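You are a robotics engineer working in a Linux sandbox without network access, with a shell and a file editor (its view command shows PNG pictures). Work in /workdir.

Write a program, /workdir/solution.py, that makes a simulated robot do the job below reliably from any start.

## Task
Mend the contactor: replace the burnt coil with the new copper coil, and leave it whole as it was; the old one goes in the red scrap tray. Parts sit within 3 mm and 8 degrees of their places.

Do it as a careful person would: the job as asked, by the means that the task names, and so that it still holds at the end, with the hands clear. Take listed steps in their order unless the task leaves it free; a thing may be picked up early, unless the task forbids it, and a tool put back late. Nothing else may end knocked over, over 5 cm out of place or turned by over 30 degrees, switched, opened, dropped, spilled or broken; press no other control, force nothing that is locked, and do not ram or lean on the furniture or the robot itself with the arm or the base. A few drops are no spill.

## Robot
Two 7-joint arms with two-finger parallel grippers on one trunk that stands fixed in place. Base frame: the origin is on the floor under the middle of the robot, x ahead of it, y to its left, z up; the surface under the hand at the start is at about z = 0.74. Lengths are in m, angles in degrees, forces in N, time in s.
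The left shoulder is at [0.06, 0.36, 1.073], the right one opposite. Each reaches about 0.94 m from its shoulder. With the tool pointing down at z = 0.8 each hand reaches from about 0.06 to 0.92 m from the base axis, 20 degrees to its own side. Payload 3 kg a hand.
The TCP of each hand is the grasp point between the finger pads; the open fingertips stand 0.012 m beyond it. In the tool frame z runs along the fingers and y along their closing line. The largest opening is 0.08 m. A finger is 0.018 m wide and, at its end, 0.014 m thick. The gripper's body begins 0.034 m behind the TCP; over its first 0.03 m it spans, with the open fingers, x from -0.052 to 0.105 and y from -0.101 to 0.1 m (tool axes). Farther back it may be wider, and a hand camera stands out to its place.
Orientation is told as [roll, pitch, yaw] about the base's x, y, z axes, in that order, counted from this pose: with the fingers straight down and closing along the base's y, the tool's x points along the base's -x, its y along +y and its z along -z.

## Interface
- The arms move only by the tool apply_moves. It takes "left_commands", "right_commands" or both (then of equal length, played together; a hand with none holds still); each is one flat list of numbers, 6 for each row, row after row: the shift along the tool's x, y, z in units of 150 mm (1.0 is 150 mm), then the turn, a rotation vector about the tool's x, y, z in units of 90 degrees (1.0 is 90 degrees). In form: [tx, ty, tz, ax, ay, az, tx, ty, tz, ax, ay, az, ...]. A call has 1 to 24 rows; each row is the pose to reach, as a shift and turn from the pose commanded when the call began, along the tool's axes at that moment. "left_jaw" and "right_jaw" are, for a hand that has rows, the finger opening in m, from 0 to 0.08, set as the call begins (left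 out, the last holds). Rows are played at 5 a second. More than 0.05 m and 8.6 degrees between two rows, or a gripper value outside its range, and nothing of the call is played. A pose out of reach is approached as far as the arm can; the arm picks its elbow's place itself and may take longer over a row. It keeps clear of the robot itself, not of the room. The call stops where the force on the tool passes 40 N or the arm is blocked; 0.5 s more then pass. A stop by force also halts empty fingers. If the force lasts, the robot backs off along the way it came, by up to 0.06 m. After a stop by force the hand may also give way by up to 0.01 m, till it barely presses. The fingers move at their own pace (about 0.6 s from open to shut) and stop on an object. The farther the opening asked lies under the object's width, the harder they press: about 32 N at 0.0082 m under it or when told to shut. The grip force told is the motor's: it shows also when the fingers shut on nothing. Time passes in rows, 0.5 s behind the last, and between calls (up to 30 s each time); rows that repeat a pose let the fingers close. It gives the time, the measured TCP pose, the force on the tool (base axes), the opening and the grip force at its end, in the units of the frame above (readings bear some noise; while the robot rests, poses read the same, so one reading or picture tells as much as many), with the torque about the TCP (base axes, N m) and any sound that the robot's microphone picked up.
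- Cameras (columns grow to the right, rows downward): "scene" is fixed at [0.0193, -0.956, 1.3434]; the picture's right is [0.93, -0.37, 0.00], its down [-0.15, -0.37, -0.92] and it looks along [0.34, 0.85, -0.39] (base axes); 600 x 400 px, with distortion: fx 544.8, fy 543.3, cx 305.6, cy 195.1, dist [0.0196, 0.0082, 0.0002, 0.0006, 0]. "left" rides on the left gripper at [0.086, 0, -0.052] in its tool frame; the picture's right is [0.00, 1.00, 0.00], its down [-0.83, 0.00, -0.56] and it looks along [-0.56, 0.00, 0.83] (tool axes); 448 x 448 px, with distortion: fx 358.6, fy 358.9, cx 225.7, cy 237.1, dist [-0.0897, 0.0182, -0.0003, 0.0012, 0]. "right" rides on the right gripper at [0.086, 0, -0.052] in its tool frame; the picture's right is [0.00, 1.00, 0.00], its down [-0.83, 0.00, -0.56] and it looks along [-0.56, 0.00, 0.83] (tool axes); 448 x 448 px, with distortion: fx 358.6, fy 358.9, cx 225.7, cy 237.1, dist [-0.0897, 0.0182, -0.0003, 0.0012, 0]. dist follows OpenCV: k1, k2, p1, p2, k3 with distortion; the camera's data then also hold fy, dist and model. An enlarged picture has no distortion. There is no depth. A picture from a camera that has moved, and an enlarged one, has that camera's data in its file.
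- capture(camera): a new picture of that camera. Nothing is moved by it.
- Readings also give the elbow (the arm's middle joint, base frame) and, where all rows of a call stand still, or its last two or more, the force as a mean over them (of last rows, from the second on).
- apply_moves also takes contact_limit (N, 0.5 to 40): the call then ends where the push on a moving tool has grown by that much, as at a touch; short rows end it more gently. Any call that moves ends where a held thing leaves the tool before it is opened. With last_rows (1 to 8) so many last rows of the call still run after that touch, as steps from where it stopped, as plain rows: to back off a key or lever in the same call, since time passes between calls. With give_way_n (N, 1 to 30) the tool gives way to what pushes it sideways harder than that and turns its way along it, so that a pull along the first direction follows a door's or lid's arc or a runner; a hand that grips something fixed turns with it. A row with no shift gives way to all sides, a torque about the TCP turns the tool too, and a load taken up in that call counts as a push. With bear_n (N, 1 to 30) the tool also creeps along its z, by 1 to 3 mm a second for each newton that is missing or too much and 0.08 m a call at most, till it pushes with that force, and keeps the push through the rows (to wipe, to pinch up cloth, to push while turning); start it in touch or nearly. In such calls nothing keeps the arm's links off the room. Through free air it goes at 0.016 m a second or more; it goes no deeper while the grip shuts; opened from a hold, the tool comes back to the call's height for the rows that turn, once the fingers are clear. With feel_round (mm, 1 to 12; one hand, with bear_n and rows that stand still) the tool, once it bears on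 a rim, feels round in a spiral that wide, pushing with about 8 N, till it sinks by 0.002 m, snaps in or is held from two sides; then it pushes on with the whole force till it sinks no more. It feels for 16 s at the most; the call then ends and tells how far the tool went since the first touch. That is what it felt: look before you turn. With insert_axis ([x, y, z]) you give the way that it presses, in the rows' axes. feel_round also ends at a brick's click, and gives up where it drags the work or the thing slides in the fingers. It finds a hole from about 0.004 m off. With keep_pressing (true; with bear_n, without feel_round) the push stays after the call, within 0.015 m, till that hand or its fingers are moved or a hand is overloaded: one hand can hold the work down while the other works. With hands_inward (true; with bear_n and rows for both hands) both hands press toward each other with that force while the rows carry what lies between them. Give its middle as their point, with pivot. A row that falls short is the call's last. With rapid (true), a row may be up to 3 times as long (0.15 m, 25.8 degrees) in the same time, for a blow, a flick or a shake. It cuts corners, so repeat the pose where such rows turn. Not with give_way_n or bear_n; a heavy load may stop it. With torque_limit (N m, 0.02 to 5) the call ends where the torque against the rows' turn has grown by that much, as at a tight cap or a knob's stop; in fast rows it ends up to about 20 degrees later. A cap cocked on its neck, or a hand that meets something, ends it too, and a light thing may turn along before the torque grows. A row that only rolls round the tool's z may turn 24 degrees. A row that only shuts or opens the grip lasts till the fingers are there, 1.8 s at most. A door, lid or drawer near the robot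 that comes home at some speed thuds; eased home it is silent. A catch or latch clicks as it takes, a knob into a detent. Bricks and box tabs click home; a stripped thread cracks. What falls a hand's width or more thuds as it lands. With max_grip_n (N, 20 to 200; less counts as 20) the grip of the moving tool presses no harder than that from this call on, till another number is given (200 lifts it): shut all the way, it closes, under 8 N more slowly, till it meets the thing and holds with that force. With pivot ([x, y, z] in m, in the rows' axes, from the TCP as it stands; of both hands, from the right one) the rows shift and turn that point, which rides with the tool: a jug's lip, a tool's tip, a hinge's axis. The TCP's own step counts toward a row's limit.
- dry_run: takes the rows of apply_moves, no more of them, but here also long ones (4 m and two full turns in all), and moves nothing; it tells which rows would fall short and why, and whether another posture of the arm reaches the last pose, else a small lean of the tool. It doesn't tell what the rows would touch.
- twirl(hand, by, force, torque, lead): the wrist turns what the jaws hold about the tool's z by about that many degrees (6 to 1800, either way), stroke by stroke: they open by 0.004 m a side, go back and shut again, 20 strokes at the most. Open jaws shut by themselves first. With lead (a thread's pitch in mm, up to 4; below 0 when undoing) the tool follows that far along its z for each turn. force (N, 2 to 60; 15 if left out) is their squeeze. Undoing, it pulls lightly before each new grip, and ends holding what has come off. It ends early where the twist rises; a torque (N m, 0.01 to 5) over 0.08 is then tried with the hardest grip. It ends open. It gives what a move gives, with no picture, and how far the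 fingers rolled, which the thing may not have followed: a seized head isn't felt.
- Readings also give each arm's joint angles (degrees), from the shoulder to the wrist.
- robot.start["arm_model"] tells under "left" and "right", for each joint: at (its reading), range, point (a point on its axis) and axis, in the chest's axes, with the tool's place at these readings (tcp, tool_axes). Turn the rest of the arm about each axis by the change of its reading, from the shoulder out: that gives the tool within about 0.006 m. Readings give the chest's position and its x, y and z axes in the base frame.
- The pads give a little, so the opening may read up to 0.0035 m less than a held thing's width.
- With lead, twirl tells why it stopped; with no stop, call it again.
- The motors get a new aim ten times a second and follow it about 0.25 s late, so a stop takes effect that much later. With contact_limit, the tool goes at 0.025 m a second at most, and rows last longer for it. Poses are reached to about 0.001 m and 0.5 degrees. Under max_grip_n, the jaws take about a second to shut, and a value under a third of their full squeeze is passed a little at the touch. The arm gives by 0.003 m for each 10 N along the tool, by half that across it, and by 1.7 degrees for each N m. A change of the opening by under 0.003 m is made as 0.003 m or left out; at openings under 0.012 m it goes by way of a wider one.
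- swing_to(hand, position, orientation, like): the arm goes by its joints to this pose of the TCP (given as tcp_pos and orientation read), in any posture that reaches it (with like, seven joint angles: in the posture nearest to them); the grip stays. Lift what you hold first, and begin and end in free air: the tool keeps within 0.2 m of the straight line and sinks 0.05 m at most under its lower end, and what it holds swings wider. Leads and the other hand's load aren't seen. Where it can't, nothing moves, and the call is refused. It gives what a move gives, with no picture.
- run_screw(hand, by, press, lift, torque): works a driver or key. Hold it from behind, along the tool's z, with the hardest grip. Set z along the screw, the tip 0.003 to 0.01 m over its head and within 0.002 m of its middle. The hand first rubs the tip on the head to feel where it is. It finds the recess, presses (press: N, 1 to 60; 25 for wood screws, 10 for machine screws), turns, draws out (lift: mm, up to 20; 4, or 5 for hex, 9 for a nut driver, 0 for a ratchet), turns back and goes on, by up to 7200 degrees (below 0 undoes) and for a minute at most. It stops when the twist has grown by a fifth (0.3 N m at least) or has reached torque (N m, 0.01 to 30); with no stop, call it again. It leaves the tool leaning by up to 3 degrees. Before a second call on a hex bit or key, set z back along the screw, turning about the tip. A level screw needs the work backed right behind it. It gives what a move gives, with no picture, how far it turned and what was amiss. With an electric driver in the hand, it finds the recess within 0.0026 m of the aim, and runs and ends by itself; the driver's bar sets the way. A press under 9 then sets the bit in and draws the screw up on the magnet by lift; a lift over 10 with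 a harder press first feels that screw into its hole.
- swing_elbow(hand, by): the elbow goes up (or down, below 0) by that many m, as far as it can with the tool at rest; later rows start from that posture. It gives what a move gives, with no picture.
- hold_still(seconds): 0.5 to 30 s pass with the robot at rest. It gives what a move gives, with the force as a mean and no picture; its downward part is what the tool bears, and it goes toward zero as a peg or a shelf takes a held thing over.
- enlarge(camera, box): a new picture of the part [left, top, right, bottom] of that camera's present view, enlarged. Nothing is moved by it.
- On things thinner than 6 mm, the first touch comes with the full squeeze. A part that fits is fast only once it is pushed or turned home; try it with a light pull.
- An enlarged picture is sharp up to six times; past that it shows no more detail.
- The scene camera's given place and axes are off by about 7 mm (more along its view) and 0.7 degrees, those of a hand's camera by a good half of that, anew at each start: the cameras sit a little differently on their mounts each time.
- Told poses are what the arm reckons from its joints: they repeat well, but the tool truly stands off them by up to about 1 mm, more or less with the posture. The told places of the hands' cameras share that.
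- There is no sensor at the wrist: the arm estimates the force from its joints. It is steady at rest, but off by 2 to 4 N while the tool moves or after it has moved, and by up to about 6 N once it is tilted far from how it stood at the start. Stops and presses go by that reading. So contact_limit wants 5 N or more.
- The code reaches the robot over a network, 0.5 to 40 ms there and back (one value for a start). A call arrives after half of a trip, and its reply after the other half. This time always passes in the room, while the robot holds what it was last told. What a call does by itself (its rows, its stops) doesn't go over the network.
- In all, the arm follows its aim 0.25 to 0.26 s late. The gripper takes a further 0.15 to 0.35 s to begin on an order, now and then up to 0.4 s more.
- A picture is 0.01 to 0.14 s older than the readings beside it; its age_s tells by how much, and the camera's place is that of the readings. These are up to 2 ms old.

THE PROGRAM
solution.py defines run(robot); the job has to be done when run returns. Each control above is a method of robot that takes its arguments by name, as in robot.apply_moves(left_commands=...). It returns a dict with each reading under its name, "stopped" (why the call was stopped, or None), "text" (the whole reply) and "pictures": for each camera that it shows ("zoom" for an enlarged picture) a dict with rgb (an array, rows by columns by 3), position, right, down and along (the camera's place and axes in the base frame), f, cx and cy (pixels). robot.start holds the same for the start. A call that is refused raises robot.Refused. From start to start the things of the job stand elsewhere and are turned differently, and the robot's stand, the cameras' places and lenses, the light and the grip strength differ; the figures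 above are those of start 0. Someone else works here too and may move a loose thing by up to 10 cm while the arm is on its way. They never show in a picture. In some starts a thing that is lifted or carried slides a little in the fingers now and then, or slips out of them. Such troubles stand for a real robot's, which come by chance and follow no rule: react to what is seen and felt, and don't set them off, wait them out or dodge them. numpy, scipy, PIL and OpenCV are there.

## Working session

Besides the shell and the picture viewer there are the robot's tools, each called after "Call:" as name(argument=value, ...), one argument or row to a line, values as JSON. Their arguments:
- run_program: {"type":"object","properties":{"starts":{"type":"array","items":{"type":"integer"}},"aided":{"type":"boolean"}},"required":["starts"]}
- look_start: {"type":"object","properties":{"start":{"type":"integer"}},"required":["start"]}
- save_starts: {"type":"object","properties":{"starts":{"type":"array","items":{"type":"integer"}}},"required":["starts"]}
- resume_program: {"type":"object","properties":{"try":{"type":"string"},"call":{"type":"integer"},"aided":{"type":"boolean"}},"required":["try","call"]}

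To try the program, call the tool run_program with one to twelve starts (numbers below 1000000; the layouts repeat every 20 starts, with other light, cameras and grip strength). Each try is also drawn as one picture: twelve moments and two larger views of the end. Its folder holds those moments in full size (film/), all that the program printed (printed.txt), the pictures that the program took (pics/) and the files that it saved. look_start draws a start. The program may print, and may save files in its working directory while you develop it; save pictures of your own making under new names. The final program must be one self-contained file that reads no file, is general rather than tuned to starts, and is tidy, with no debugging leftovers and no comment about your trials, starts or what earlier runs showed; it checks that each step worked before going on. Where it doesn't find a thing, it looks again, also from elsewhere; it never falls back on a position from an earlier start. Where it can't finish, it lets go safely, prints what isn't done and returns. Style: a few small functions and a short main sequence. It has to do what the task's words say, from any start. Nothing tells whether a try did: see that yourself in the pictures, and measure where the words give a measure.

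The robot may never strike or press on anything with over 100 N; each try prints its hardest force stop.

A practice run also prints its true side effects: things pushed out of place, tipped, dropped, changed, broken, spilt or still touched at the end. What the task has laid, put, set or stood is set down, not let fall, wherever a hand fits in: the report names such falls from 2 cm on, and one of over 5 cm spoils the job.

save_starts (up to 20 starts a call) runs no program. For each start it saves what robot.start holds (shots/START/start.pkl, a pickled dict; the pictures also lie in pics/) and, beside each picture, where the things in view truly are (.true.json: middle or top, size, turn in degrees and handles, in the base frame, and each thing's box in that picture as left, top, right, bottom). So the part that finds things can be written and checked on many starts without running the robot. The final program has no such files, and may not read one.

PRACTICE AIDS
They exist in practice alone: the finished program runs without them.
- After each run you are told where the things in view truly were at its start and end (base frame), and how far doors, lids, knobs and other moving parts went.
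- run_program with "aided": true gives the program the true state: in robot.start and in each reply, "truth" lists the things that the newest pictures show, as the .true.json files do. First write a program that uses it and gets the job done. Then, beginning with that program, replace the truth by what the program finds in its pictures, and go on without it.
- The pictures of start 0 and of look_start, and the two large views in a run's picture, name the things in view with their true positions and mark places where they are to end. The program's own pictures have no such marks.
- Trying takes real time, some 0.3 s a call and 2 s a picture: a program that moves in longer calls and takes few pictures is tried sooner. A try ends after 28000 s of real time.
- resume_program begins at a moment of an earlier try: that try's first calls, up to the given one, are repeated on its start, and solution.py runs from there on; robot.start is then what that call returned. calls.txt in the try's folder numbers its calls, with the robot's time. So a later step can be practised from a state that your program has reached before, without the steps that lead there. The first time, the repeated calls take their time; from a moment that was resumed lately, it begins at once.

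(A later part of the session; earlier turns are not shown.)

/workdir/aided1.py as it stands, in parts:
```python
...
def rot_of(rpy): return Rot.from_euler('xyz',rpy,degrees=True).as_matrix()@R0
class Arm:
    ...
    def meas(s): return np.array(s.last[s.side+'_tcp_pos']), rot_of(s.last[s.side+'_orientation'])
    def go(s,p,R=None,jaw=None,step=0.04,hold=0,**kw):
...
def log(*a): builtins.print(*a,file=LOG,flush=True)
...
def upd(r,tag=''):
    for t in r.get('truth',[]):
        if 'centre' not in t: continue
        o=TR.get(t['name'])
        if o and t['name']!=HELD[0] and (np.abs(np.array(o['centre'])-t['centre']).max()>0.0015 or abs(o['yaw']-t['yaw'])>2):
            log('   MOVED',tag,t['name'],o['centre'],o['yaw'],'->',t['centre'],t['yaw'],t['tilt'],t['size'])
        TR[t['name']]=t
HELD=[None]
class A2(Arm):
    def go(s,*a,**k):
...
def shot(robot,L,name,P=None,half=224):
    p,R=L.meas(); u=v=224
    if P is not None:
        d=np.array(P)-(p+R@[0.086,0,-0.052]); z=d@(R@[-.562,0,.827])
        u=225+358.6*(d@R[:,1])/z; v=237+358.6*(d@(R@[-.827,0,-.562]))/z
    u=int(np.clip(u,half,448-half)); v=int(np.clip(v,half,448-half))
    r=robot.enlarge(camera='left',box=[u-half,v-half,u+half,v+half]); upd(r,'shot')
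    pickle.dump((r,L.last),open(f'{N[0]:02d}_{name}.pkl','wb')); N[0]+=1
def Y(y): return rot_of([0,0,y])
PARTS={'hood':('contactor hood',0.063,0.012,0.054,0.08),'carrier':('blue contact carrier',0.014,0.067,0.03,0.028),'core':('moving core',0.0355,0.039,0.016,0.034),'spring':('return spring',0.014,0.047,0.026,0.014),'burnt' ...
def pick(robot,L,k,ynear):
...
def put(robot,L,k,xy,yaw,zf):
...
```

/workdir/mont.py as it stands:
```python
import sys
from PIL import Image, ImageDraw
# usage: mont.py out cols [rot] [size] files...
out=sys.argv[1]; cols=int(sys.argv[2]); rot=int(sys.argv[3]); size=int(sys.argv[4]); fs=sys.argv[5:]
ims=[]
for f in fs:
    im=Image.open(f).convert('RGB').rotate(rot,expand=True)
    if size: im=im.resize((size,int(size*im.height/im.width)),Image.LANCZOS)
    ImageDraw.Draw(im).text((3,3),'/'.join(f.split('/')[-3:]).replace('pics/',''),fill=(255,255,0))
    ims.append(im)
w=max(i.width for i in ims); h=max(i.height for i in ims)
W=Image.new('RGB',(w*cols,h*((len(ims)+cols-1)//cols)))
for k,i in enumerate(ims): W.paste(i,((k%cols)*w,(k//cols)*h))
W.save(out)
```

```bash
cd /workdir; python3 - <<'E'
import pickle,glob
for d,n in (('007_start25',12),('007_start20',16),('007_start26',40)):
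  print(d)
  for f in sorted(glob.glob(f'runs/{d}/*.pkl'))[(3 if n<40 else 22):n][:13]:
    r,l=pickle.load(open(f,'rb'))
    print(f.split('/')[-1],l['time'],l['left_tcp_pos'],l['left_orientation'],l['left_joint angles'],l['left_elbow'])
E
grep -e '^  down' -e '^  put' runs/007_start2[456]/log.txt | cut -c 15-150; grep -n -B2 -A3 "burnt coil" runs/007_start26/log.txt | head -20 | cut -c1-220
```

```text
007_start25
03_cal.pkl 16.7 [0.5739, 0.1197, 0.9304] [0.1, 0.0, 135.0] [97.6, 65.0, -86.5, 117.3, 68.9, 76.0, 118.8] [0.1039, 0.063, 1.2019]
04_cal.pkl 19.8 [0.5731, 0.1203, 0.9298] [-0.1, 0.2, 45.1] [96.4, 53.5, -80.9, 118.4, 59.9, 66.9, 32.4] [0.112, 0.0909, 1.251]
05_cal.pkl 23.0 [0.5734, 0.1199, 0.93] [-0.1, 0.1, -45.2] [92.3, 39.9, -72.6, 119.7, 47.0, 57.1, -51.0] [0.13, 0.135, 1.3]
06_look_hood.pkl 25.6 [0.5732, 0.1198, 0.8846] [-0.2, 0.1, -45.1] [88.3, 43.2, -66.7, 120.0, 51.7, 53.4, -53.5] [0.143, 0.122, 1.281]
07_held_hood.pkl 32.7 [0.573, 0.12, 0.9128] [-0.2, 0.1, -45.1] [90.8, 40.9, -70.4, 120.1, 48.6, 55.5, -51.8] [0.1339, 0.1309, 1.2939]
08_hover_hood.pkl 37.1 [0.3029, 0.2863, 0.9034] [0.3, 0.1, 39.7] [140.1, 98.7, -98.2, 173.8, 82.4, 99.7, 5.9] [-0.1279, 0.0959, 1.037]
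09_placed_hood.pkl 41.3 [0.305, 0.2858, 0.9589] [0.4, 0.3, 40.2] [138.6, 90.7, -114.2, 170.7, 65.8, 94.8, 7.2] [-0.127, 0.094, 1.103]
10_look_carrier.pkl 46.1 [0.578, 0.0845, 0.9759] [-0.5, 0.6, -50.0] [97.7, 56.4, -85.9, 111.6, 59.2, 75.7, -58.5] [0.106, 0.085, 1.2429]
11_held_carrier.pkl 53.9 [0.5784, 0.0834, 0.9495] [-0.5, 0.6, -50.0] [96.8, 57.4, -83.0, 112.4, 61.0, 73.2, -59.0] [0.1091, 0.081, 1.2351]
007_start20
03_cal.pkl 14.8 [0.4404, 0.1301, 0.9297] [0.1, -0.1, 90.0] [5.6, -4.5, 25.8, 147.0, 3.3, 37.2, 118.8] [0.1059, 0.3188, 1.394]
04_cal.pkl 18.0 [0.4405, 0.1303, 0.9301] [0.1, 0.0, -0.1] [10.4, -4.4, 21.0, 147.1, 2.5, 37.1, 29.3] [0.1059, 0.322, 1.3941]
05_cal.pkl 21.2 [0.4405, 0.13, 0.9301] [-0.2, 0.0, -89.8] [15.0, -4.2, 16.3, 147.0, 2.1, 37.3, -60.2] [0.1079, 0.323, 1.3941]
06_look_hood.pkl 23.8 [0.4403, 0.13, 0.8851] [0.2, 0.1, -90.1] [14.7, 2.4, 16.3, 148.2, -1.7, 29.4, -57.7] [0.144, 0.3141, 1.3849]
07_held_hood.pkl 30.9 [0.4399, 0.1301, 0.9126] [-0.1, 0.2, -90.2] [14.0, -1.9, 17.4, 147.6, 0.8, 34.3, -59.5] [0.121, 0.32, 1.3909]
08_hover_hood.pkl 34.9 [0.3602, 0.4602, 0.8929] [0.1, -0.1, -0.1] [-21.2, -19.4, 3.4, 171.0, 2.2, 28.2, -20.0] [0.0361, 0.3451, 1.3981]
09_placed_hood.pkl 42.6 [0.3594, 0.4596, 0.873] [0.1, -0.2, -0.1] [-21.7, -14.8, 4.1, 171.5, 2.6, 23.1, -20.1] [0.061, 0.3541, 1.4002]
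10_look_carrier.pkl 48.0 [0.4404, 0.1298, 0.8916] [-0.4, -0.2, -89.9] [14.9, 1.5, 16.1, 147.8, -0.1, 31.0, -58.7] [0.1391, 0.315, 1.3869]
11_held_carrier.pkl 55.6 [0.4403, 0.1297, 0.8642] [-0.2, 0.0, -89.9] [14.7, 5.9, 15.9, 148.1, -3.3, 26.5, -56.4] [0.1619, 0.3098, 1.3791]
12_hover_carrier.pkl 60.2 [0.3127, 0.3051, 0.7847] [0.0, 0.1, -2.0] [-51.8, -73.7, 107.8, 170.2, 104.7, 71.0, -43.9] [-0.0699, 0.0681, 1.138]
13_placed_carrier.pkl 65.5 [0.3119, 0.3101, 0.8445] [0.0, 0.1, -2.0] [-45.5, -75.1, 92.0, 173.9, 90.3, 75.1, -41.2] [-0.0961, 0.084, 1.1508]
14_look_core.pkl 71.5 [0.4423, 0.1292, 0.8784] [-0.3, 0.0, -90.2] [-59.6, -67.6, 92.2, 140.8, 77.0, 71.7, -108.1] [-0.0169, 0.065, 1.19]
15_held_core.pkl 78.6 [0.442, 0.1289, 0.8803] [-0.2, 0.0, -90.3] [-59.4, -67.4, 92.0, 140.9, 76.7, 71.7, -108.0] [-0.0181, 0.0661, 1.192]
007_start26
22_look_burnt.pkl 114.9 [0.4896, 0.0298, 0.8512] [0.1, 0.1, -90.2] [150.2, -49.6, -111.4, 124.1, -61.9, 53.7, -13.2] [0.3241, 0.4219, 1.255]
23_held_burnt.pkl 122.0 [0.4893, 0.03, 0.8726] [0.1, 0.1, -90.2] [148.0, -48.5, -108.1, 124.5, -60.0, 55.6, -14.0] [0.3173, 0.428, 1.2628]
24_hover_burnt.pkl 124.9 [0.4374, -0.1066, 0.7963] [0.2, -0.1, -56.1] [163.7, -97.4, -94.3, 109.3, -98.6, 88.5, 37.3] [0.3829, 0.369, 1.0259]
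25_placed_burnt.pkl 128.7 [0.437, -0.108, 0.7952] [0.1, 0.0, -56.1] [163.9, -98.5, -93.8, 109.1, -99.4, 89.3, 37.2] [0.3819, 0.3678, 1.0211]
26_look_coil.pkl 131.7 [0.4637, -0.1041, 0.7913] [-1.1, -0.5, -54.4] [163.3, -98.8, -93.9, 106.0, -99.0, 87.7, 35.2] [0.3821, 0.3709, 1.019]
27_held_coil.pkl 138.2 [0.4723, -0.1078, 0.897] [-1.9, -1.1, -54.4] [163.5, -83.6, -90.5, 105.6, -83.1, 85.7, 34.5] [0.3849, 0.37, 1.107]
28_lost_coil.pkl 140.1 [0.4722, -0.108, 0.8967] [-2.0, -1.1, -54.4] [163.6, -83.7, -90.5, 105.5, -83.1, 85.8, 34.4] [0.3849, 0.37, 1.107]
29_look_coil.pkl 143.3 [0.4748, -0.1071, 0.9285] [-1.3, -0.8, -52.4] [163.8, -74.1, -92.7, 104.8, -74.5, 82.1, 34.9] [0.376, 0.3659, 1.1558]
30_held_coil.pkl 150.6 [0.4765, -0.1038, 0.9703] [-1.4, -1.0, -52.0] [163.4, -79.2, -84.5, 103.6, -77.7, 91.1, 35.8] [0.38, 0.369, 1.1399]
31_lost_coil.pkl 152.3 [0.4763, -0.1039, 0.9701] [-1.4, -0.9, -52.0] [163.5, -79.2, -84.6, 103.5, -77.7, 91.2, 35.8] [0.38, 0.369, 1.1399]
32_look_coil.pkl 155.3 [0.4764, -0.1043, 0.9482] [-1.4, -0.9, -52.0] [163.2, -77.7, -88.1, 104.4, -77.0, 87.3, 35.6] [0.3789, 0.37, 1.1429]
33_held_coil.pkl 162.8 [0.4761, -0.1037, 0.9702] [-1.3, -1.0, -52.1] [163.4, -79.1, -84.6, 103.7, -77.6, 91.0, 35.8] [0.379, 0.3697, 1.14]
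34_lost_coil.pkl 164.8 [0.4759, -0.1038, 0.97] [-1.3, -0.9, -52.1] [163.5, -79.1, -84.6, 103.6, -77.6, 91.0, 35.8] [0.3789, 0.3691, 1.1401]
24/log.txt:  down hood 0.0001 [-0.4, -0.4, 0.9] [0.41, 0.46, 0.78] 0
24/log.txt:  put hood [0.41 0.46] [0.409, 0.889, 0.046] 0.0
24/log.txt:  down carrier -0.0001 [0.1, 0.1, 0.4] [0.361, 0.311, 0.754] 0
24/log.txt:  put carrier [0.36 0.31] [0.361, 0.31, 0.754] 0.0
24/log.txt:  down core -0.0001 [-1.0, -0.9, 2.2] [0.435, 0.31, 0.757] 0
24/log.txt:  put core [0.435 0.31 ] [0.435, 0.31, 0.757] 0.0
24/log.txt:  down spring 0.0002 [-0.5, -0.5, 1.8] [0.5, 0.31, 0.747] 0
24/log.txt:  put spring [0.5  0.31] [0.5, 0.31, 0.747] 0.0
24/log.txt:  down burnt -0.0003 [0.1, -1.1, 1.0] [0.488, -0.134, 0.758] 0
24/log.txt:  put burnt [ 0.486 -0.134] [0.488, -0.134, 0.758] -45.0
24/log.txt:  down coil 0.0002 [-0.6, -0.7, 2.6] [0.49, 0.131, 0.773] 0
24/log.txt:  put coil [0.49 0.13] [0.49, 0.131, 0.773] -90.0
24/log.txt:  down spring -0.0003 [-1.0, 0.0, 1.2] [0.49, 0.13, 0.794] 0
24/log.txt:  put spring [0.49 0.13] [0.492, 0.13, 0.794] -90.0
25/log.txt:  down hood 0.087 [0.8, 0.1, 0.2] [0.304, 0.286, 0.867] 1
25/log.txt:  put hood [0.2831 0.2968] [0.095, 0.536, 0.027] 41.0
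26/log.txt:  down hood -0.0002 [-0.4, 1.0, 1.5] [0.409, 0.36, 0.78] 0
26/log.txt:  put hood [0.41 0.36] [0.406, 0.802, 0.048] 1.0
26/log.txt:  down carrier 0.0 [0.9, 0.0, -0.1] [0.36, 0.209, 0.754] 0
26/log.txt:  put carrier [0.36 0.21] [0.36, 0.21, 0.754] 0.0
26/log.txt:  down core -0.0006 [-2.9, 1.0, 2.4] [0.435, 0.211, 0.757] 0
26/log.txt:  put core [0.435 0.21 ] [0.435, 0.211, 0.757] 0.0
26/log.txt:  down spring -0.0001 [-2.0, 0.1, -0.7] [0.5, 0.21, 0.747] 0
26/log.txt:  put spring [0.5  0.21] [0.5, 0.21, 0.747] 0.0
26/log.txt:  down burnt 0.0268 [0.3, -1.4, 0.0] [0.437, -0.106, 0.784] 0
26/log.txt:  put burnt [ 0.422 -0.151] [0.451, -0.14, 0.762] -27.0
25-  down spring -0.0001 [-2.0, 0.1, -0.7] [0.5, 0.21, 0.747] 0
26-  put spring [0.5  0.21] [0.5, 0.21, 0.747] 0.0
27:   INHAND burnt coil 121.1 [0.4896 0.0302 0.8114] [-0.2 -0.6  8.4] 0 [0.489, 0.03, 0.803] 0.0398
28-STOP stopped in row 3 (left hand): the force on the tool changed by as much as was asked; the commanded pose now lies on the row's line, as far along as the tool got
29-   TXT 126.0 ['stopped in row 3 (left hand): the force on the tool changed by as much as was asked; the commanded pose now li']
30-  down burnt 0.0268 [0.3, -1.4, 0.0] [0.437, -0.106, 0.784] 0
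31:   MOVED t=128.0 p=[0.4377, -0.1067, 0.7921] burnt coil [0.437, -0.106, 0.784] -56.0 -> [0.451, -0.14, 0.762] -27.0 90 [0.036, 0.04, 0.028]
32-  put burnt [ 0.422 -0.151] [0.451, -0.14, 0.762] -27.0
33:   MOVED t=131.7 p=[0.4637, -0.1041, 0.7913] burnt coil [0.451, -0.14, 0.762] -27.0 -> [0.451, -0.141, 0.762] -120.0 90 [0.036, 0.04, 0.028]
34-STOP stopped in row 2 (left hand): the force on the tool passed its limit at 50 N (the readings are from after the stop); the commanded pose is now the measured one
35:   MOVED t=132.6 p=[0.464, -0.1052, 0.7903] burnt coil [0.451, -0.141, 0.762] -121.0 -> [0.451, -0.142, 0.762] 4.0 90 [0.036, 0.04, 0.028]
36-   TXT 132.6 ['stops so far: 1, the hardest at 50 N', 'stopped in row 2 (left hand): the force on the tool passed its limit at 50 N (the readings are from after the ']
37:   MOVED t=133.6 p=[0.4736, -0.1078, 0.7903] burnt coil [0.451, -0.142, 0.762] 4.0 -> [0.46, -0.144, 0.762] -141.0 90 [0.036, 0.04, 0.028]
38-   MOVED t=133.6 p=[0.4736, -0.1078, 0.7903] red scrap tray [0.422, -0.152, 0.755] -87.0 -> [0.424, -0.153, 0.755] -87.0 0 [0.11, 0.13, 0.03]
39-   TXT 133.6 ['stops so far: 1, the hardest at 50 N']
40:   MOVED t=135.9 p=[0.4738, -0.1083, 0.7916] burnt coil [0.46, -0.144, 0.762] -141.0 -> [0.483, -0.129, 0.762] -98.0 90 [0.036, 0.04, 0.028]
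41-   MOVED t=135.9 p=[0.4738, -0.1083, 0.7916] red scrap tray [0.424, -0.153, 0.755] -87.0 -> [0.443, -0.141, 0.755] -87.0 0 [0.11, 0.13, 0.03]
42-   TXT 135.9 ['stops so far: 1, the hardest at 50 N']
43:   MOVED t=137.2 p=[0.4737, -0.1072, 0.8168] burnt coil [0.483, -0.129, 0.762] -98.0 -> [0.483, -0.129, 0.762] -158.0 90 [0.036, 0.04, 0.028]
44-   TXT 137.2 ['stops so far: 1, the hardest at 50 N']
```

```bash
cd /workdir; python3 mont.py pics/m.png 3 0 500 runs/007_start25/film/0[4-6]* runs/007_start22/film/11* runs/007_start26/film/0[78]*
```

```text
(no output)
```

View /workdir/pics/m.png

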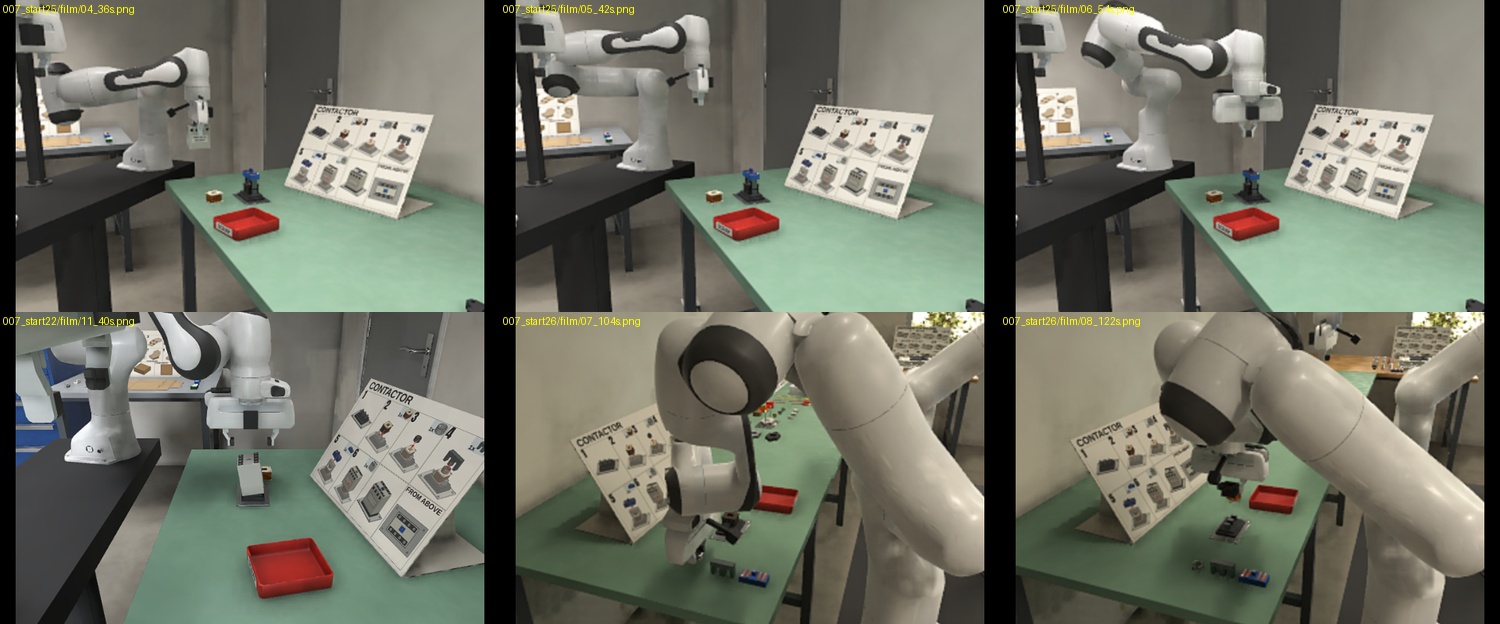

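```bash
cd /workdir; cat > meas.py <<'E'
import numpy as np, cv2, pickle, glob
from scipy.spatial.transform import Rotation as Rot
from scipy.optimize import least_squares
from scipy.ndimage import map_coordinates
def load(d,i):
    r,l=pickle.load(open(glob.glob(f'runs/{d}/{i:02d}_*.pkl')[0],'rb')); return r['pictures']['zoom'],r['truth'],l
def pose(x,y,z,yaw):
    T=np.eye(4); T[:3,:3]=Rot.from_euler('z',yaw,degrees=True).as_matrix(); T[:3,3]=x,y,z; return T
def se(v):
    T=np.eye(4); T[:3,:3]=Rot.from_rotvec(v[3:]).as_matrix(); T[:3,3]=v[:3]; return T
def cam(p):
    T=np.eye(4); T[:3,:3]=np.c_[p['right'],p['down'],p['along']]; T[:3,3]=p['position']; return T
def proj(p,C,P):
    q=(P-C[:3,3])@C[:3,:3]; return q[:,:2]/q[:,2:]*p['f']+[p['cx'],p['cy']]
def B(x,y,z0,z1,cx=0,cy=0): return np.array([[cx-x,cy-y,z0],[cx+x,cy+y,z1]])/1000
def models(D):
    g=D.get
    return dict(
    base=[B(g('px'),g('py'),0,g('pz')),B(g('bx'),g('by'),g('pz'),12),B(g('sx'),g('sy'),12,19),B(g('lx'),g('ly'),19,g('lz'))]+[B(g('ow'),g('ly'),19,g('lz'),s*g('oc')) for s in(-1,1)],
    hood=[B(g('hx'),g('hy'),0,g('hz')),B(g('hhx'),g('hhy'),g('hz'),g('hz'))]+[B(g('stx'),g('stw'),g('hz'),g('hz'),0,s*g('stc')) for s in(-1,1)],
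    carrier=[B(g('cx'),g('cy'),0,g('cz')),B(g('cbx'),g('cby'),g('cz'),28)]+[B(g('cw'),g('cl'),g('cz')+g('ct'),g('cz')+g('ct'),s*g(k)) for s in(-1,1) for k in('c1','c2')],
    core=[B(g('kx'),g('ky'),g('kz'),34),B(g('klx'),g('ky'),0,g('kz'))]+[B(g('kow'),g('ky'),0,g('kz'),s*(g('kx')-g('kow'))) for s in(-1,1)],
    coil=[B(g('fx'),g('fy'),28-g('ft'),28),B(g('fx'),g('fy'),0,g('ft')),B(g('fhx'),g('fhy'),28,28)])
D0=dict(px=52,py=38,pz=3,bx=38,by=27,sx=35,sy=24,lx=6,ly=8,lz=33,ow=4,oc=24,hx=38,hy=27,hz=80,hhx=7,hhy=6.5,stx=35,stw=5.5,stc=19,cx=32,cy=15,cz=14,cbx=5,cby=4,cw=3,cl=14,ct=1,c1=13,c2=24,kx=28,ky=8,kz=22,klx=6,kow=4,fx=18,fy=20,ft=2.5,fhx=7,fhy=9)
def edges(boxes,n=12):
    P=[];U=[]
    for lo,hi in boxes:
        for a in range(3):
            b,c=(a+1)%3,(a+2)%3
            for i in (0,1):
                for j in (0,1):
                    p=np.zeros((n,3)); p[:,a]=lo[a]+(hi[a]-lo[a])*np.linspace(.1,.9,n); p[:,b]=(lo,hi)[i][b]; p[:,c]=(lo,hi)[j][c]
                    P.append(p); u=np.zeros((n,3)); u[:,a]=hi[a]-lo[a]>1e-6; U.append(u)
    return np.vstack(P),np.vstack(U)
def hidden(P,eye,boxes,T):
    P=(P-T[:3,3])@T[:3,:3]; eye=(eye-T[:3,3])@T[:3,:3]; d=eye-P; h=np.zeros(len(P),bool)
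    for lo,hi in boxes:
        if (hi-lo).min()<1e-6: continue
        a=(lo+1e-4-P)/d; b=(hi-1e-4-P)/d
        h|=np.maximum(np.minimum(a,b).max(1),0)<np.minimum(np.maximum(a,b).min(1),1)
    return h
d='004_start1'; C=(0.49,0.08)
ZS=dict(base=0.74,hood=0.752,carrier=0.807,core=0.779,coil=0.759)
obs=[(i,[('base',0),('hood',0)]) for i in range(5)]+[(i,[('base',0),('carrier',0),('core',0),('coil',0)]) for i in(8,9)]+[(i,[('base',0),('core',0),('coil',0)]) for i in(13,14)]+[(i,[('base',0),('coil',0)]) for i in(23,24)]+[(i,[('base',0)]) for i in(28,29,30)]+[(i,[('carrier',1)]) for i in(11,12)]+[(i,[('core',2)]) for i in(16,17)]+[(i,[('coil',3)]) for i in(31,32,33)]
free0=np.array([[0.49,0.08,-90],[0.559,0.219,-88],[0.49,0.22,-90],[0.419,0.128,-17]])
keys=list(D0); pics={i:load(d,i)[0] for i,_ in obs}
x0=np.r_[np.zeros(6),np.zeros(12),np.zeros(len(keys)),np.zeros(2*len(obs))]
def unpack(x):
    Dl=se(x[:6]*[1e-3,1e-3,1e-3,5e-3,5e-3,5e-3]); fr=free0+x[6:18].reshape(4,3)*[1e-3,1e-3,1]
    D={k:D0[k]+v for k,v in zip(keys,x[18:])}; sh=x[18+len(keys):].reshape(-1,2)*1e-3
    return Dl,fr,models(D),D,sh
def Tof(n,j,fr): return pose(fr[j,0],fr[j,1],ZS[n] if j==0 else 0.74,fr[j,2])
def allpts(x):
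    Dl,fr,M,D,sh=unpack(x); E={k:edges(v) for k,v in M.items()}; out=[]
    for k,(i,L) in enumerate(obs):
        Cm=cam(pics[i])@Dl; Cm[:2,3]+=sh[k]
        P=np.vstack([E[n][0]@Tof(n,j,fr)[:3,:3].T+Tof(n,j,fr)[:3,3] for n,j in L]); U=np.vstack([E[n][1]@Tof(n,j,fr)[:3,:3].T for n,j in L])
        out.append((Cm,P,U))
    return out
if __name__=='__main__':
  x=x0.copy()
  for it,rng in enumerate([22,18,14,12,10,8,6,5,4,4,3]):
    Dl,fr,M,D,sh=unpack(x); mt=[]
    for (i,L),(Cm,P,U) in zip(obs,allpts(x)):
        p=pics[i]; img=cv2.GaussianBlur(np.sqrt(p['rgb'].astype(np.float32)+5),(0,0),1.0)
        vis=np.abs(U).sum(1)>0
        for n,j in L: vis&=~hidden(P,Cm[:3,3],M[n],Tof(n,j,fr))
        uv=proj(p,Cm,P); t=proj(p,Cm,P+U*1e-4)-uv; t/=np.linalg.norm(t,axis=1,keepdims=True)+1e-12; nn=t[:,::-1]*[1,-1]
        vis&=(uv>5).all(1)&(uv<442).all(1); idx=np.flatnonzero(vis); s=np.arange(-rng-.25,rng+.5,.5)
        q=uv[idx,None]+nn[idx,None]*s[:,None]
        prof=sum(np.stack([map_coordinates(img[:,:,c],[q[...,1]+k*t[idx,1,None],q[...,0]+k*t[idx,0,None]],order=1,mode='nearest') for c in range(3)],-1) for k in(-3,0,3))/3
        g=np.linalg.norm(np.diff(prof,axis=1),axis=2)*2; sm=(s[1:]+s[:-1])/2
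        k=(g*np.exp(-.5*(sm/rng)**2)).argmax(1); ok=(g[np.arange(len(k)),k]>0.4)&(k>0)&(k<len(sm)-1)
        mt.append((idx[ok],(uv[idx]+nn[idx]*sm[k,None])[ok],nn[idx][ok]))
        if it==10:
            im=p['rgb'].copy()
            for u in uv[idx]: cv2.circle(im,tuple(np.round(u).astype(int)),1,(255,0,0),-1)
            cv2.imwrite(f'pics/fit{i:02d}.png',im[:,:,::-1])
    w=np.r_[np.ones(6)*.2,[30,30,30],np.ones(9),np.ones(len(keys))*(30 if it<2 else 1),np.ones(2*len(obs))*5]
    def res(x): return np.concatenate([((proj(pics[i],Cm,P[m[0]])-m[1])*m[2]).sum(1) for (i,L),(Cm,P,U),m in zip(obs,allpts(x),mt)])
    r=res(x); J=np.stack([(res(x+1e-3*e)-r)/1e-3 for e in np.eye(len(x))],1); dx=np.zeros(len(x))
    for _ in range(8):
        W=1/(1+((r+J@dx)/(rng/4))**2); dx=-np.linalg.solve(J.T@(J*W[:,None])+np.diag(w**2),J.T@(W*r)+w**2*x)
    x=x+dx; print(it,np.median(abs(r)),np.round(x[:6],2))
  Dl,fr,M,D,sh=unpack(x); print({k:round(float(v),2) for k,v in D.items()}); print(fr); print(np.round(sh*1000,2).tolist())
E
time python3 meas.py; python3 mont.py pics/m.png 4 180 0 pics/fit{01,02,08,13,23,30,11,16,31,29,12,17}.png
```

```text
0 10.49999999994685 [-3.25 -4.23  4.93 -2.73  1.32  0.23]
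1 3.499999999977986 [-2.77 -4.03  7.48 -1.99  0.09 -0.49]
2 1.4999999999876876 [-2.54 -3.38  5.44 -1.24 -0.31 -0.44]
3 0.9999999999947305 [-2.62 -2.99  6.74 -0.76 -0.18 -0.36]
4 0.9999999999889424 [-2.64 -2.81  7.84 -0.49 -0.12 -0.35]
5 0.49999999999835076 [-2.63 -2.66  8.29 -0.2  -0.12 -0.33]
6 0.49999999999785727 [-2.62 -2.62  8.21 -0.05 -0.14 -0.36]
7 0.49999999999758615 [-2.66 -2.71  7.92 -0.11 -0.14 -0.4 ]
8 0.4999999999972854 [-2.64 -2.73  7.89 -0.1  -0.17 -0.38]
9 0.49999999999717065 [-2.64 -2.68  7.76 -0.02 -0.2  -0.37]
10 0.49999999999693 [-2.68 -2.75  7.68 -0.09 -0.16 -0.39]
{'px': 53.91, 'py': 39.19, 'pz': 3.16, 'bx': 38.52, 'by': 27.55, 'sx': 37.76, 'sy': 26.62, 'lx': 5.96, 'ly': 7.89, 'lz': 33.78, 'ow': 3.85, 'oc': 23.85, 'hx': 37.76, 'hy': 24.91, 'hz': 80.14, 'hhx': 7.41, 'hhy': 6.39, 'stx': 34.85, 'stw': 6.0, 'stc': 18.9, 'cx': 29.97, 'cy': 15.17, 'cz': 13.79, 'cbx': 7.28, 'cby': 3.95, 'cw': 2.35, 'cl': 15.03, 'ct': 0.86, 'c1': 12.87, 'c2': 24.08, 'kx': 27.71, 'ky': 7.96, 'kz': 21.97, 'klx': 6.03, 'kow': 3.85, 'fx': 17.7, 'fy': 19.78, 'ft': 2.97, 'fhx': 6.49, 'fhy': 8.47}
[[ 4.90164826e-01  8.00892717e-02 -8.99957075e+01]
 [ 5.59737057e-01  2.18448280e-01 -8.85194028e+01]
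 [ 4.90942822e-01  2.20599596e-01 -8.99564389e+01]
 [ 4.19945776e-01  1.28490842e-01 -1.67002929e+01]]
[[-0.97, -0.27], [-0.57, 0.02], [-0.43, -0.01], [-0.34, -0.2], [-0.43, -0.41], [-0.27, -0.05], [-0.55, -0.1], [0.07, -0.1], [-0.43, -0.48], [-0.46, -0.29], [-0.39, -0.61], [-0.22, -0.2], [-0.49, -0.38], [-0.46, -0.14], [-0.37, 1.26], [0.34, -1.23], [-0.28, 0.14], [0.24, -0.17], [-0.15, 0.15], [0.14, -0.09], [-0.03, -0.08]]
real	0m10.896s
user	0m12.002s
sys	0m0.236s
```

View /workdir/pics/m.png

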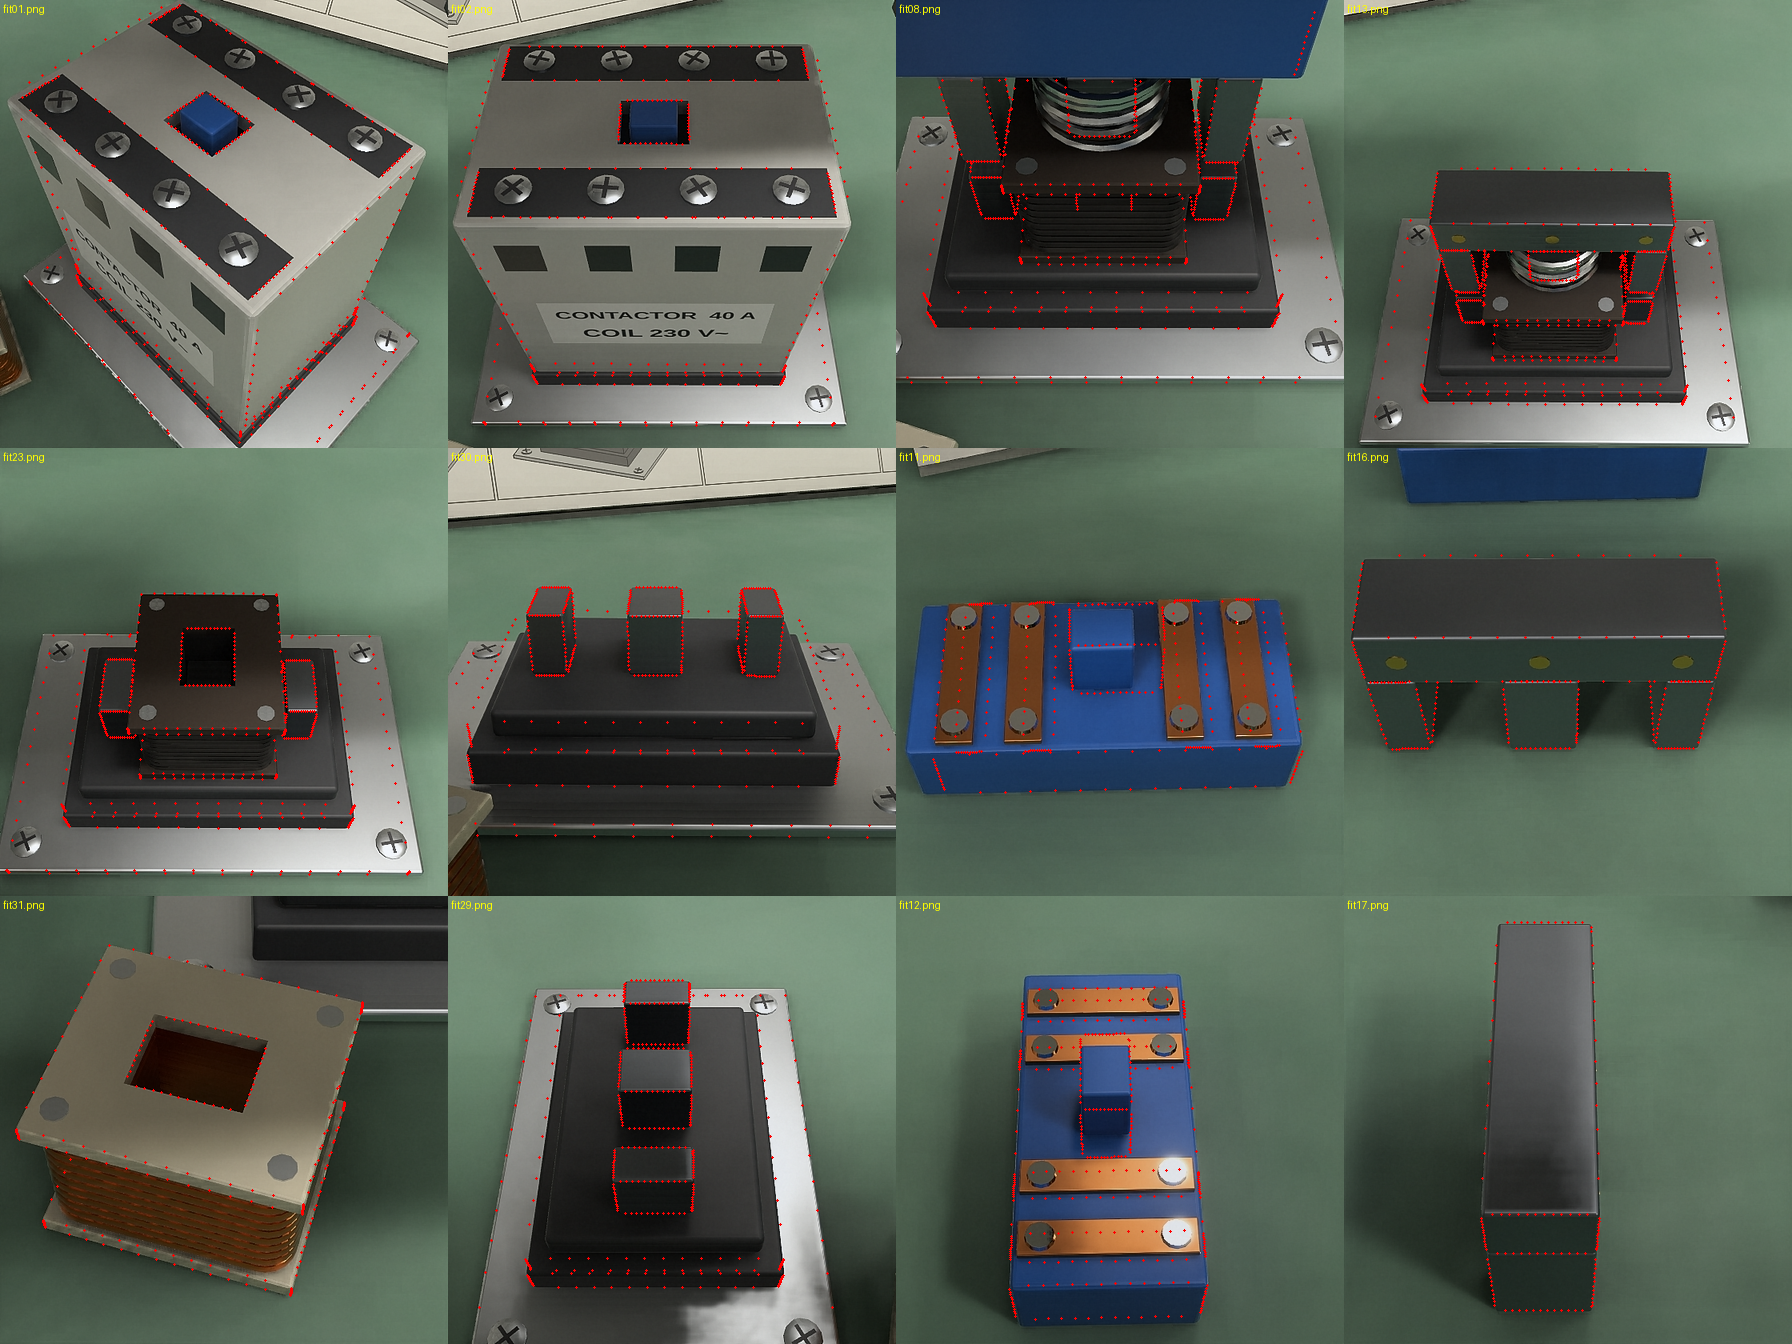

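```bash
cd /workdir; python3 - <<'E'
import meas as m, numpy as np
Dl=m.se(np.array([-2.68,-2.75,7.68,-.09,-.16,-.39])*[1e-3,1e-3,1e-3,5e-3,5e-3,5e-3])
def back(i,u,v,z,T):
    p=m.pics[i]; C=m.cam(p)@Dl; u,v=447-u,447-v
    d=C[:3,:3]@[(u-p['cx'])/p['f'],(v-p['cy'])/p['f'],1]; P=C[:3,3]+d*(z-C[2,3])/d[2]
    return np.round((P-T[:3,3])@T[:3,:3]*1000,1)
T=m.pose(.49,.08,.74,-90)
print('plate',back(23,43,634-448,.743,T),back(23,380,634-448,.743,T),back(23,422,873-448,.743,T))
print('step',back(30,492-448,712-448,.759,T),back(30,817-448,712-448,.759,T),back(30,522-448,619-448,.759,T))
T=m.pose(.559,.219,.74,-88.5)
print('car',[back(11,u-896,v-448,.755,T) for u,v in((935,740),(972,740),(1006,740),(1043,740),(1167,738),(1203,738),(1236,738),(1272,738))],back(11,908-896,750-448,.754,T),back(11,1301-896,743-448,.754,T))
print('but',back(11,1071-896,609-448,.768,T),back(11,1133-896,645-448,.768,T))
E
sed -i 's/px=52,py=38,pz=3,bx=38,by=27,sx=35,sy=24/px=57,py=39,pz=3,bx=38.5,by=27.5,sx=35,sy=24/; s/cw=3,cl=14,ct=1,c1=13,c2=24/cw=3,cl=14,ct=1,c1=13,c2=25/; s/x=x0.copy()/x=x0.copy(); x[:6]=[-2.68,-2.75,7.68,-.09,-.16,-.39]/; s/\[22,18,14,12,10,8,6,5,4,4,3\]/[8,7,6,5,5,4,4,3,3,3,3]/' meas.py; python3 meas.py | tail -8;  python3 mont.py pics/m.png 3 180 0 pics/fit{02,30,11}.png
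```

```text
plate [-57.5  39.9   3. ] [57.  40.4  3. ] [ 56.7 -39.    3. ]
step [-33.6 -22.6  19. ] [ 33.6 -22.1  19. ] [-36.   21.7  19. ]
car [array([-27.6, -11.9,  15. ]), array([-21.6, -12.1,  15. ]), array([-16.1, -12.2,  15. ]), array([-10.2, -12.3,  15. ]), array([  9.9, -12.4,  15. ]), array([ 15.7, -12.6,  15. ]), array([ 21. , -12.7,  15. ]), array([ 26.8, -12.8,  15. ])] [-32.  -13.1  14. ] [ 31.6 -13.3  14. ]
but [-5.2  4.2 28. ] [ 4.4 -3.1 28. ]
9 0.4999999999960484 [-2.75 -2.93  7.04 -0.25 -0.21 -0.42]
10 0.4999999999951448 [-2.74 -2.99  6.88 -0.34 -0.23 -0.39]
{'px': 57.35, 'py': 39.33, 'pz': 2.96, 'bx': 38.68, 'by': 27.69, 'sx': 33.98, 'sy': 22.86, 'lx': 5.99, 'ly': 7.93, 'lz': 33.81, 'ow': 3.88, 'oc': 23.99, 'hx': 37.6, 'hy': 26.58, 'hz': 80.4, 'hhx': 7.44, 'hhy': 6.42, 'stx': 35.01, 'stw': 6.03, 'stc': 18.99, 'cx': 31.62, 'cy': 14.89, 'cz': 16.02, 'cbx': 4.91, 'cby': 3.96, 'cw': 2.98, 'cl': 13.98, 'ct': 1.17, 'c1': 13.0, 'c2': 24.0, 'kx': 27.88, 'ky': 8.04, 'kz': 21.92, 'klx': 6.05, 'kow': 3.88, 'fx': 17.81, 'fy': 19.89, 'ft': 3.0, 'fhx': 6.52, 'fhy': 8.52}
[[ 4.90147469e-01  8.00764360e-02 -8.99904145e+01]
 [ 5.59258959e-01  2.19463544e-01 -8.84760728e+01]
 [ 4.90910806e-01  2.20573531e-01 -8.99446645e+01]
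 [ 4.19893566e-01  1.28460227e-01 -1.66882966e+01]]
[[-1.09, -0.1], [-0.52, 0.22], [-0.29, 0.06], [-0.16, -0.29], [-0.36, -0.55], [-0.26, 0.01], [-0.42, -0.1], [-0.16, -0.03], [-0.34, -0.46], [-0.42, -0.18], [-0.32, -0.66], [-0.15, -0.13], [-0.37, -0.47], [-0.45, -0.07], [0.04, 0.17], [-0.05, -0.18], [-0.31, 0.21], [0.27, -0.23], [-0.18, 0.21], [0.15, -0.06], [-0.01, -0.17]]
```

View /workdir/pics/m.png

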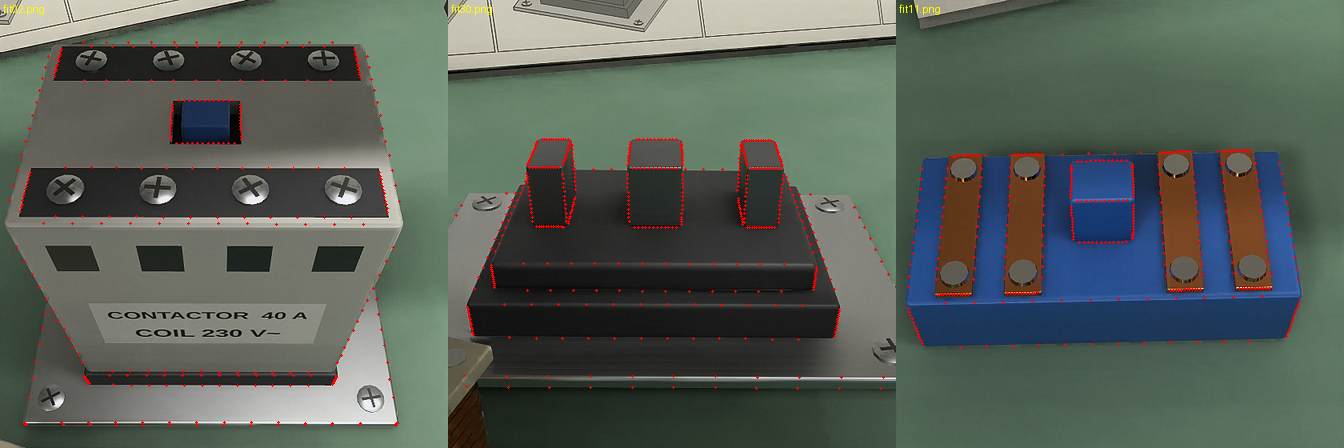

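```bash
cd /workdir; sed '/^def run/,$d' aided1.py > lib1.py; cat lib1.py > solution.py; cat >> solution.py <<'E'
def settle(L,p,R):
    p=np.array(p,float); L.go(p,R,hold=1)
    for i in range(3):
        e=p-L.meas()[0]
        if np.abs(e).max()<0.00025: break
        L.go(L.p+e,hold=1)
    log('   settle',i,np.round((p-L.meas()[0])*1000,2),np.round((L.p-p)*1000,2))
def trial(robot,L,k,C,y0,entry):
    name,g,seat,w,h=PARTS[k]; z=0.74+seat+g
    L.go([*C,max(L.p[2],z+entry+0.01)],Y(y0))
    for dx,dy,da in ((0,0,0),(1,0,0),(0,1,0),(1.5,0,0),(0,-1.5,0),(-2.2,0,0),(0,2.2,0),(0,0,4),(0,0,0)):
        settle(L,[C[0]+dx/1000,C[1]+dy/1000,z+entry+0.003],Y(y0+da))
        r=L.go(L.p-[0,0,entry+0.003-0.0015],contact_limit=8,step=0.003)
        log('TRIAL',k,dx,dy,da,'short',round((r['left_tcp_pos'][2]-z)*1000,1),'xy',np.round((np.array(r['left_tcp_pos'][:2])-C)*1000,1),r['left_ft_force'],TR[name]['centre'],TR[name]['tilt'])
        L.go([*L.p[:2],z+entry+0.005],step=0.01)
def run(robot):
    global print
    print=log
    L=A2(robot,'left'); L.rel=None; Rr=Arm(robot,'right')
    upd(robot.start)
    Rr.go([0.35,-0.45,1.13])
    L.go([0.45,0.28,1.0])
    C=np.array([0.49,0.08]); y0=-90
    park={'hood':(0.42,0.355),'carrier':(0.41,-0.005),'core':(0.53,0.2),'spring':(0.46,0.21)}
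    for k,a in park.items():
        pick(robot,L,k,y0); put(robot,L,k,a,0,0.74)
    pick(robot,L,'burnt',y0); put(robot,L,'burnt',[0.461,-0.132],-45,0.744)
    pick(robot,L,'coil',-20); trial(robot,L,'coil',C,y0,0.015); put(robot,L,'coil',C,y0,0.759)
    pick(robot,L,'spring',0); 
    for mode in range(8):
        settle(L,[*C,0.804],Y(y0))
        if mode%4==0: L.go([*C,0.799],contact_limit=6,step=0.002)
        if mode%4==1: L.go([*C,0.799],contact_limit=6,step=0.002); L.go(L.p+[0,0,0.0007],hold=1)
        if mode%4==2: L.go([*C,0.8005],step=0.002,hold=1)
        if mode%4==3: L.go([*C,0.802],step=0.002,hold=1)
        a=TR['return spring']['centre']; f=L.last['left_ft_force']
        if mode>3: L.go(L.p,jaw=0.029,hold=4)
        L.go(L.p,jaw=0.046,hold=4); log('SPRING',mode,L.last['left_tcp_pos'],f,a,TR['return spring']['centre'])
        if mode<7:
            c=TR['return spring']['centre']; L.go([*c[:2],0.801],hold=1); L.go(L.p,jaw=0,hold=5,max_grip_n=20); L.go(L.p+[0,0,0.004])
    HELD[0]=None
    pick(robot,L,'core',0); trial(robot,L,'core',C,y0,0.022); put(robot,L,'core',C,y0,0.779)
    pick(robot,L,'carrier',0); trial(robot,L,'carrier',C,y0,0.006); put(robot,L,'carrier',C,y0,0.807)
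    pick(robot,L,'hood',0); L.go([*L.p[:2],0.92]); L.go([*C,0.92],Y(y0)); L.go([*C,0.83],contact_limit=8); trial(robot,L,'hood',C,y0,0.012)
    L.go([*C,0.81],contact_limit=8,step=0.002)
    for f in (8,12,16,20,25,30):
        r=L.go(L.p,hold=5,bear_n=f); L.p=L.meas()[0]; log('PRESS',f,r['left_tcp_pos'],r['left_ft_force'],TR['contactor hood']['centre'],list(r.keys())[-5:])
    L.go(L.p,jaw=0.08,hold=4); L.go([*C,0.95]); shot(robot,L,'end',[*C,0.79],130)
    # lean over the bench
    for th in (0,30,40,50,60,-45,-55,-65,-75):
        R=rot_of([0,0,-90 if th<0 else -90])@Rot.from_euler('y',th,degrees=True).as_matrix()
        P=[0.45,0.27 if th>0 else 0.36]
        L.go([*P,0.9]); L.go([*P,0.9],R,jaw=0.04); L.go([*P,0.83]); r=L.go([*P,0.74],contact_limit=7)
        log('LEAN',th,'cam z',(R@[0.086,0,-0.052])[2].round(3),r['left_tcp_pos'],r['left_orientation'],r['left_joint angles'])
        L.go([*P,0.85])
    L.go([*P,0.95])
E
```

```text
(no output)
```

Call:
run_program(
  starts=[1],
  aided=true,
)

```text
start 1: the program ran to its end; ended at 427 s after 357 calls; force stops 0; side effects: none; picture: runs/008_start1/film.png
truly, at the start (base frame, m): copper coil middle [0.419, 0.128, 0.754], turned -17.0 degrees; blue contact carrier middle [0.49, 0.08, 0.821], turned -90.0 degrees; contactor hood middle [0.49, 0.08, 0.792], turned -90.0 degrees; red scrap tray top [0.461, -0.132, 0.744], turned -71.0 degrees; leaflet middle [0.758, 0.085, 0.873], turned -71.0 degrees; red scrap tray middle [0.461, -0.132, 0.755], turned -71.0 degrees
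truly, at the end (base frame, m): copper coil middle [0.49, 0.08, 0.773], turned -90.0 degrees; return spring middle [0.49, 0.08, 0.794], turned -89.0 degrees; moving core middle [0.49, 0.08, 0.796], turned -90.0 degrees; blue contact carrier middle [0.359, 0.077, 0.752], turned 154.0 degrees; contactor hood middle [0.42, 0.354, 0.78], turned 0.0 degrees; burnt coil middle [0.46, -0.132, 0.758], turned -45.0 degrees; red scrap tray top [0.461, -0.133, 0.744], turned -71.0 degrees; red scrap tray middle [0.461, -0.133, 0.755], turned -71.0 degrees; leaflet middle [0.758, 0.085, 0.873], turned -71.0 degrees
```

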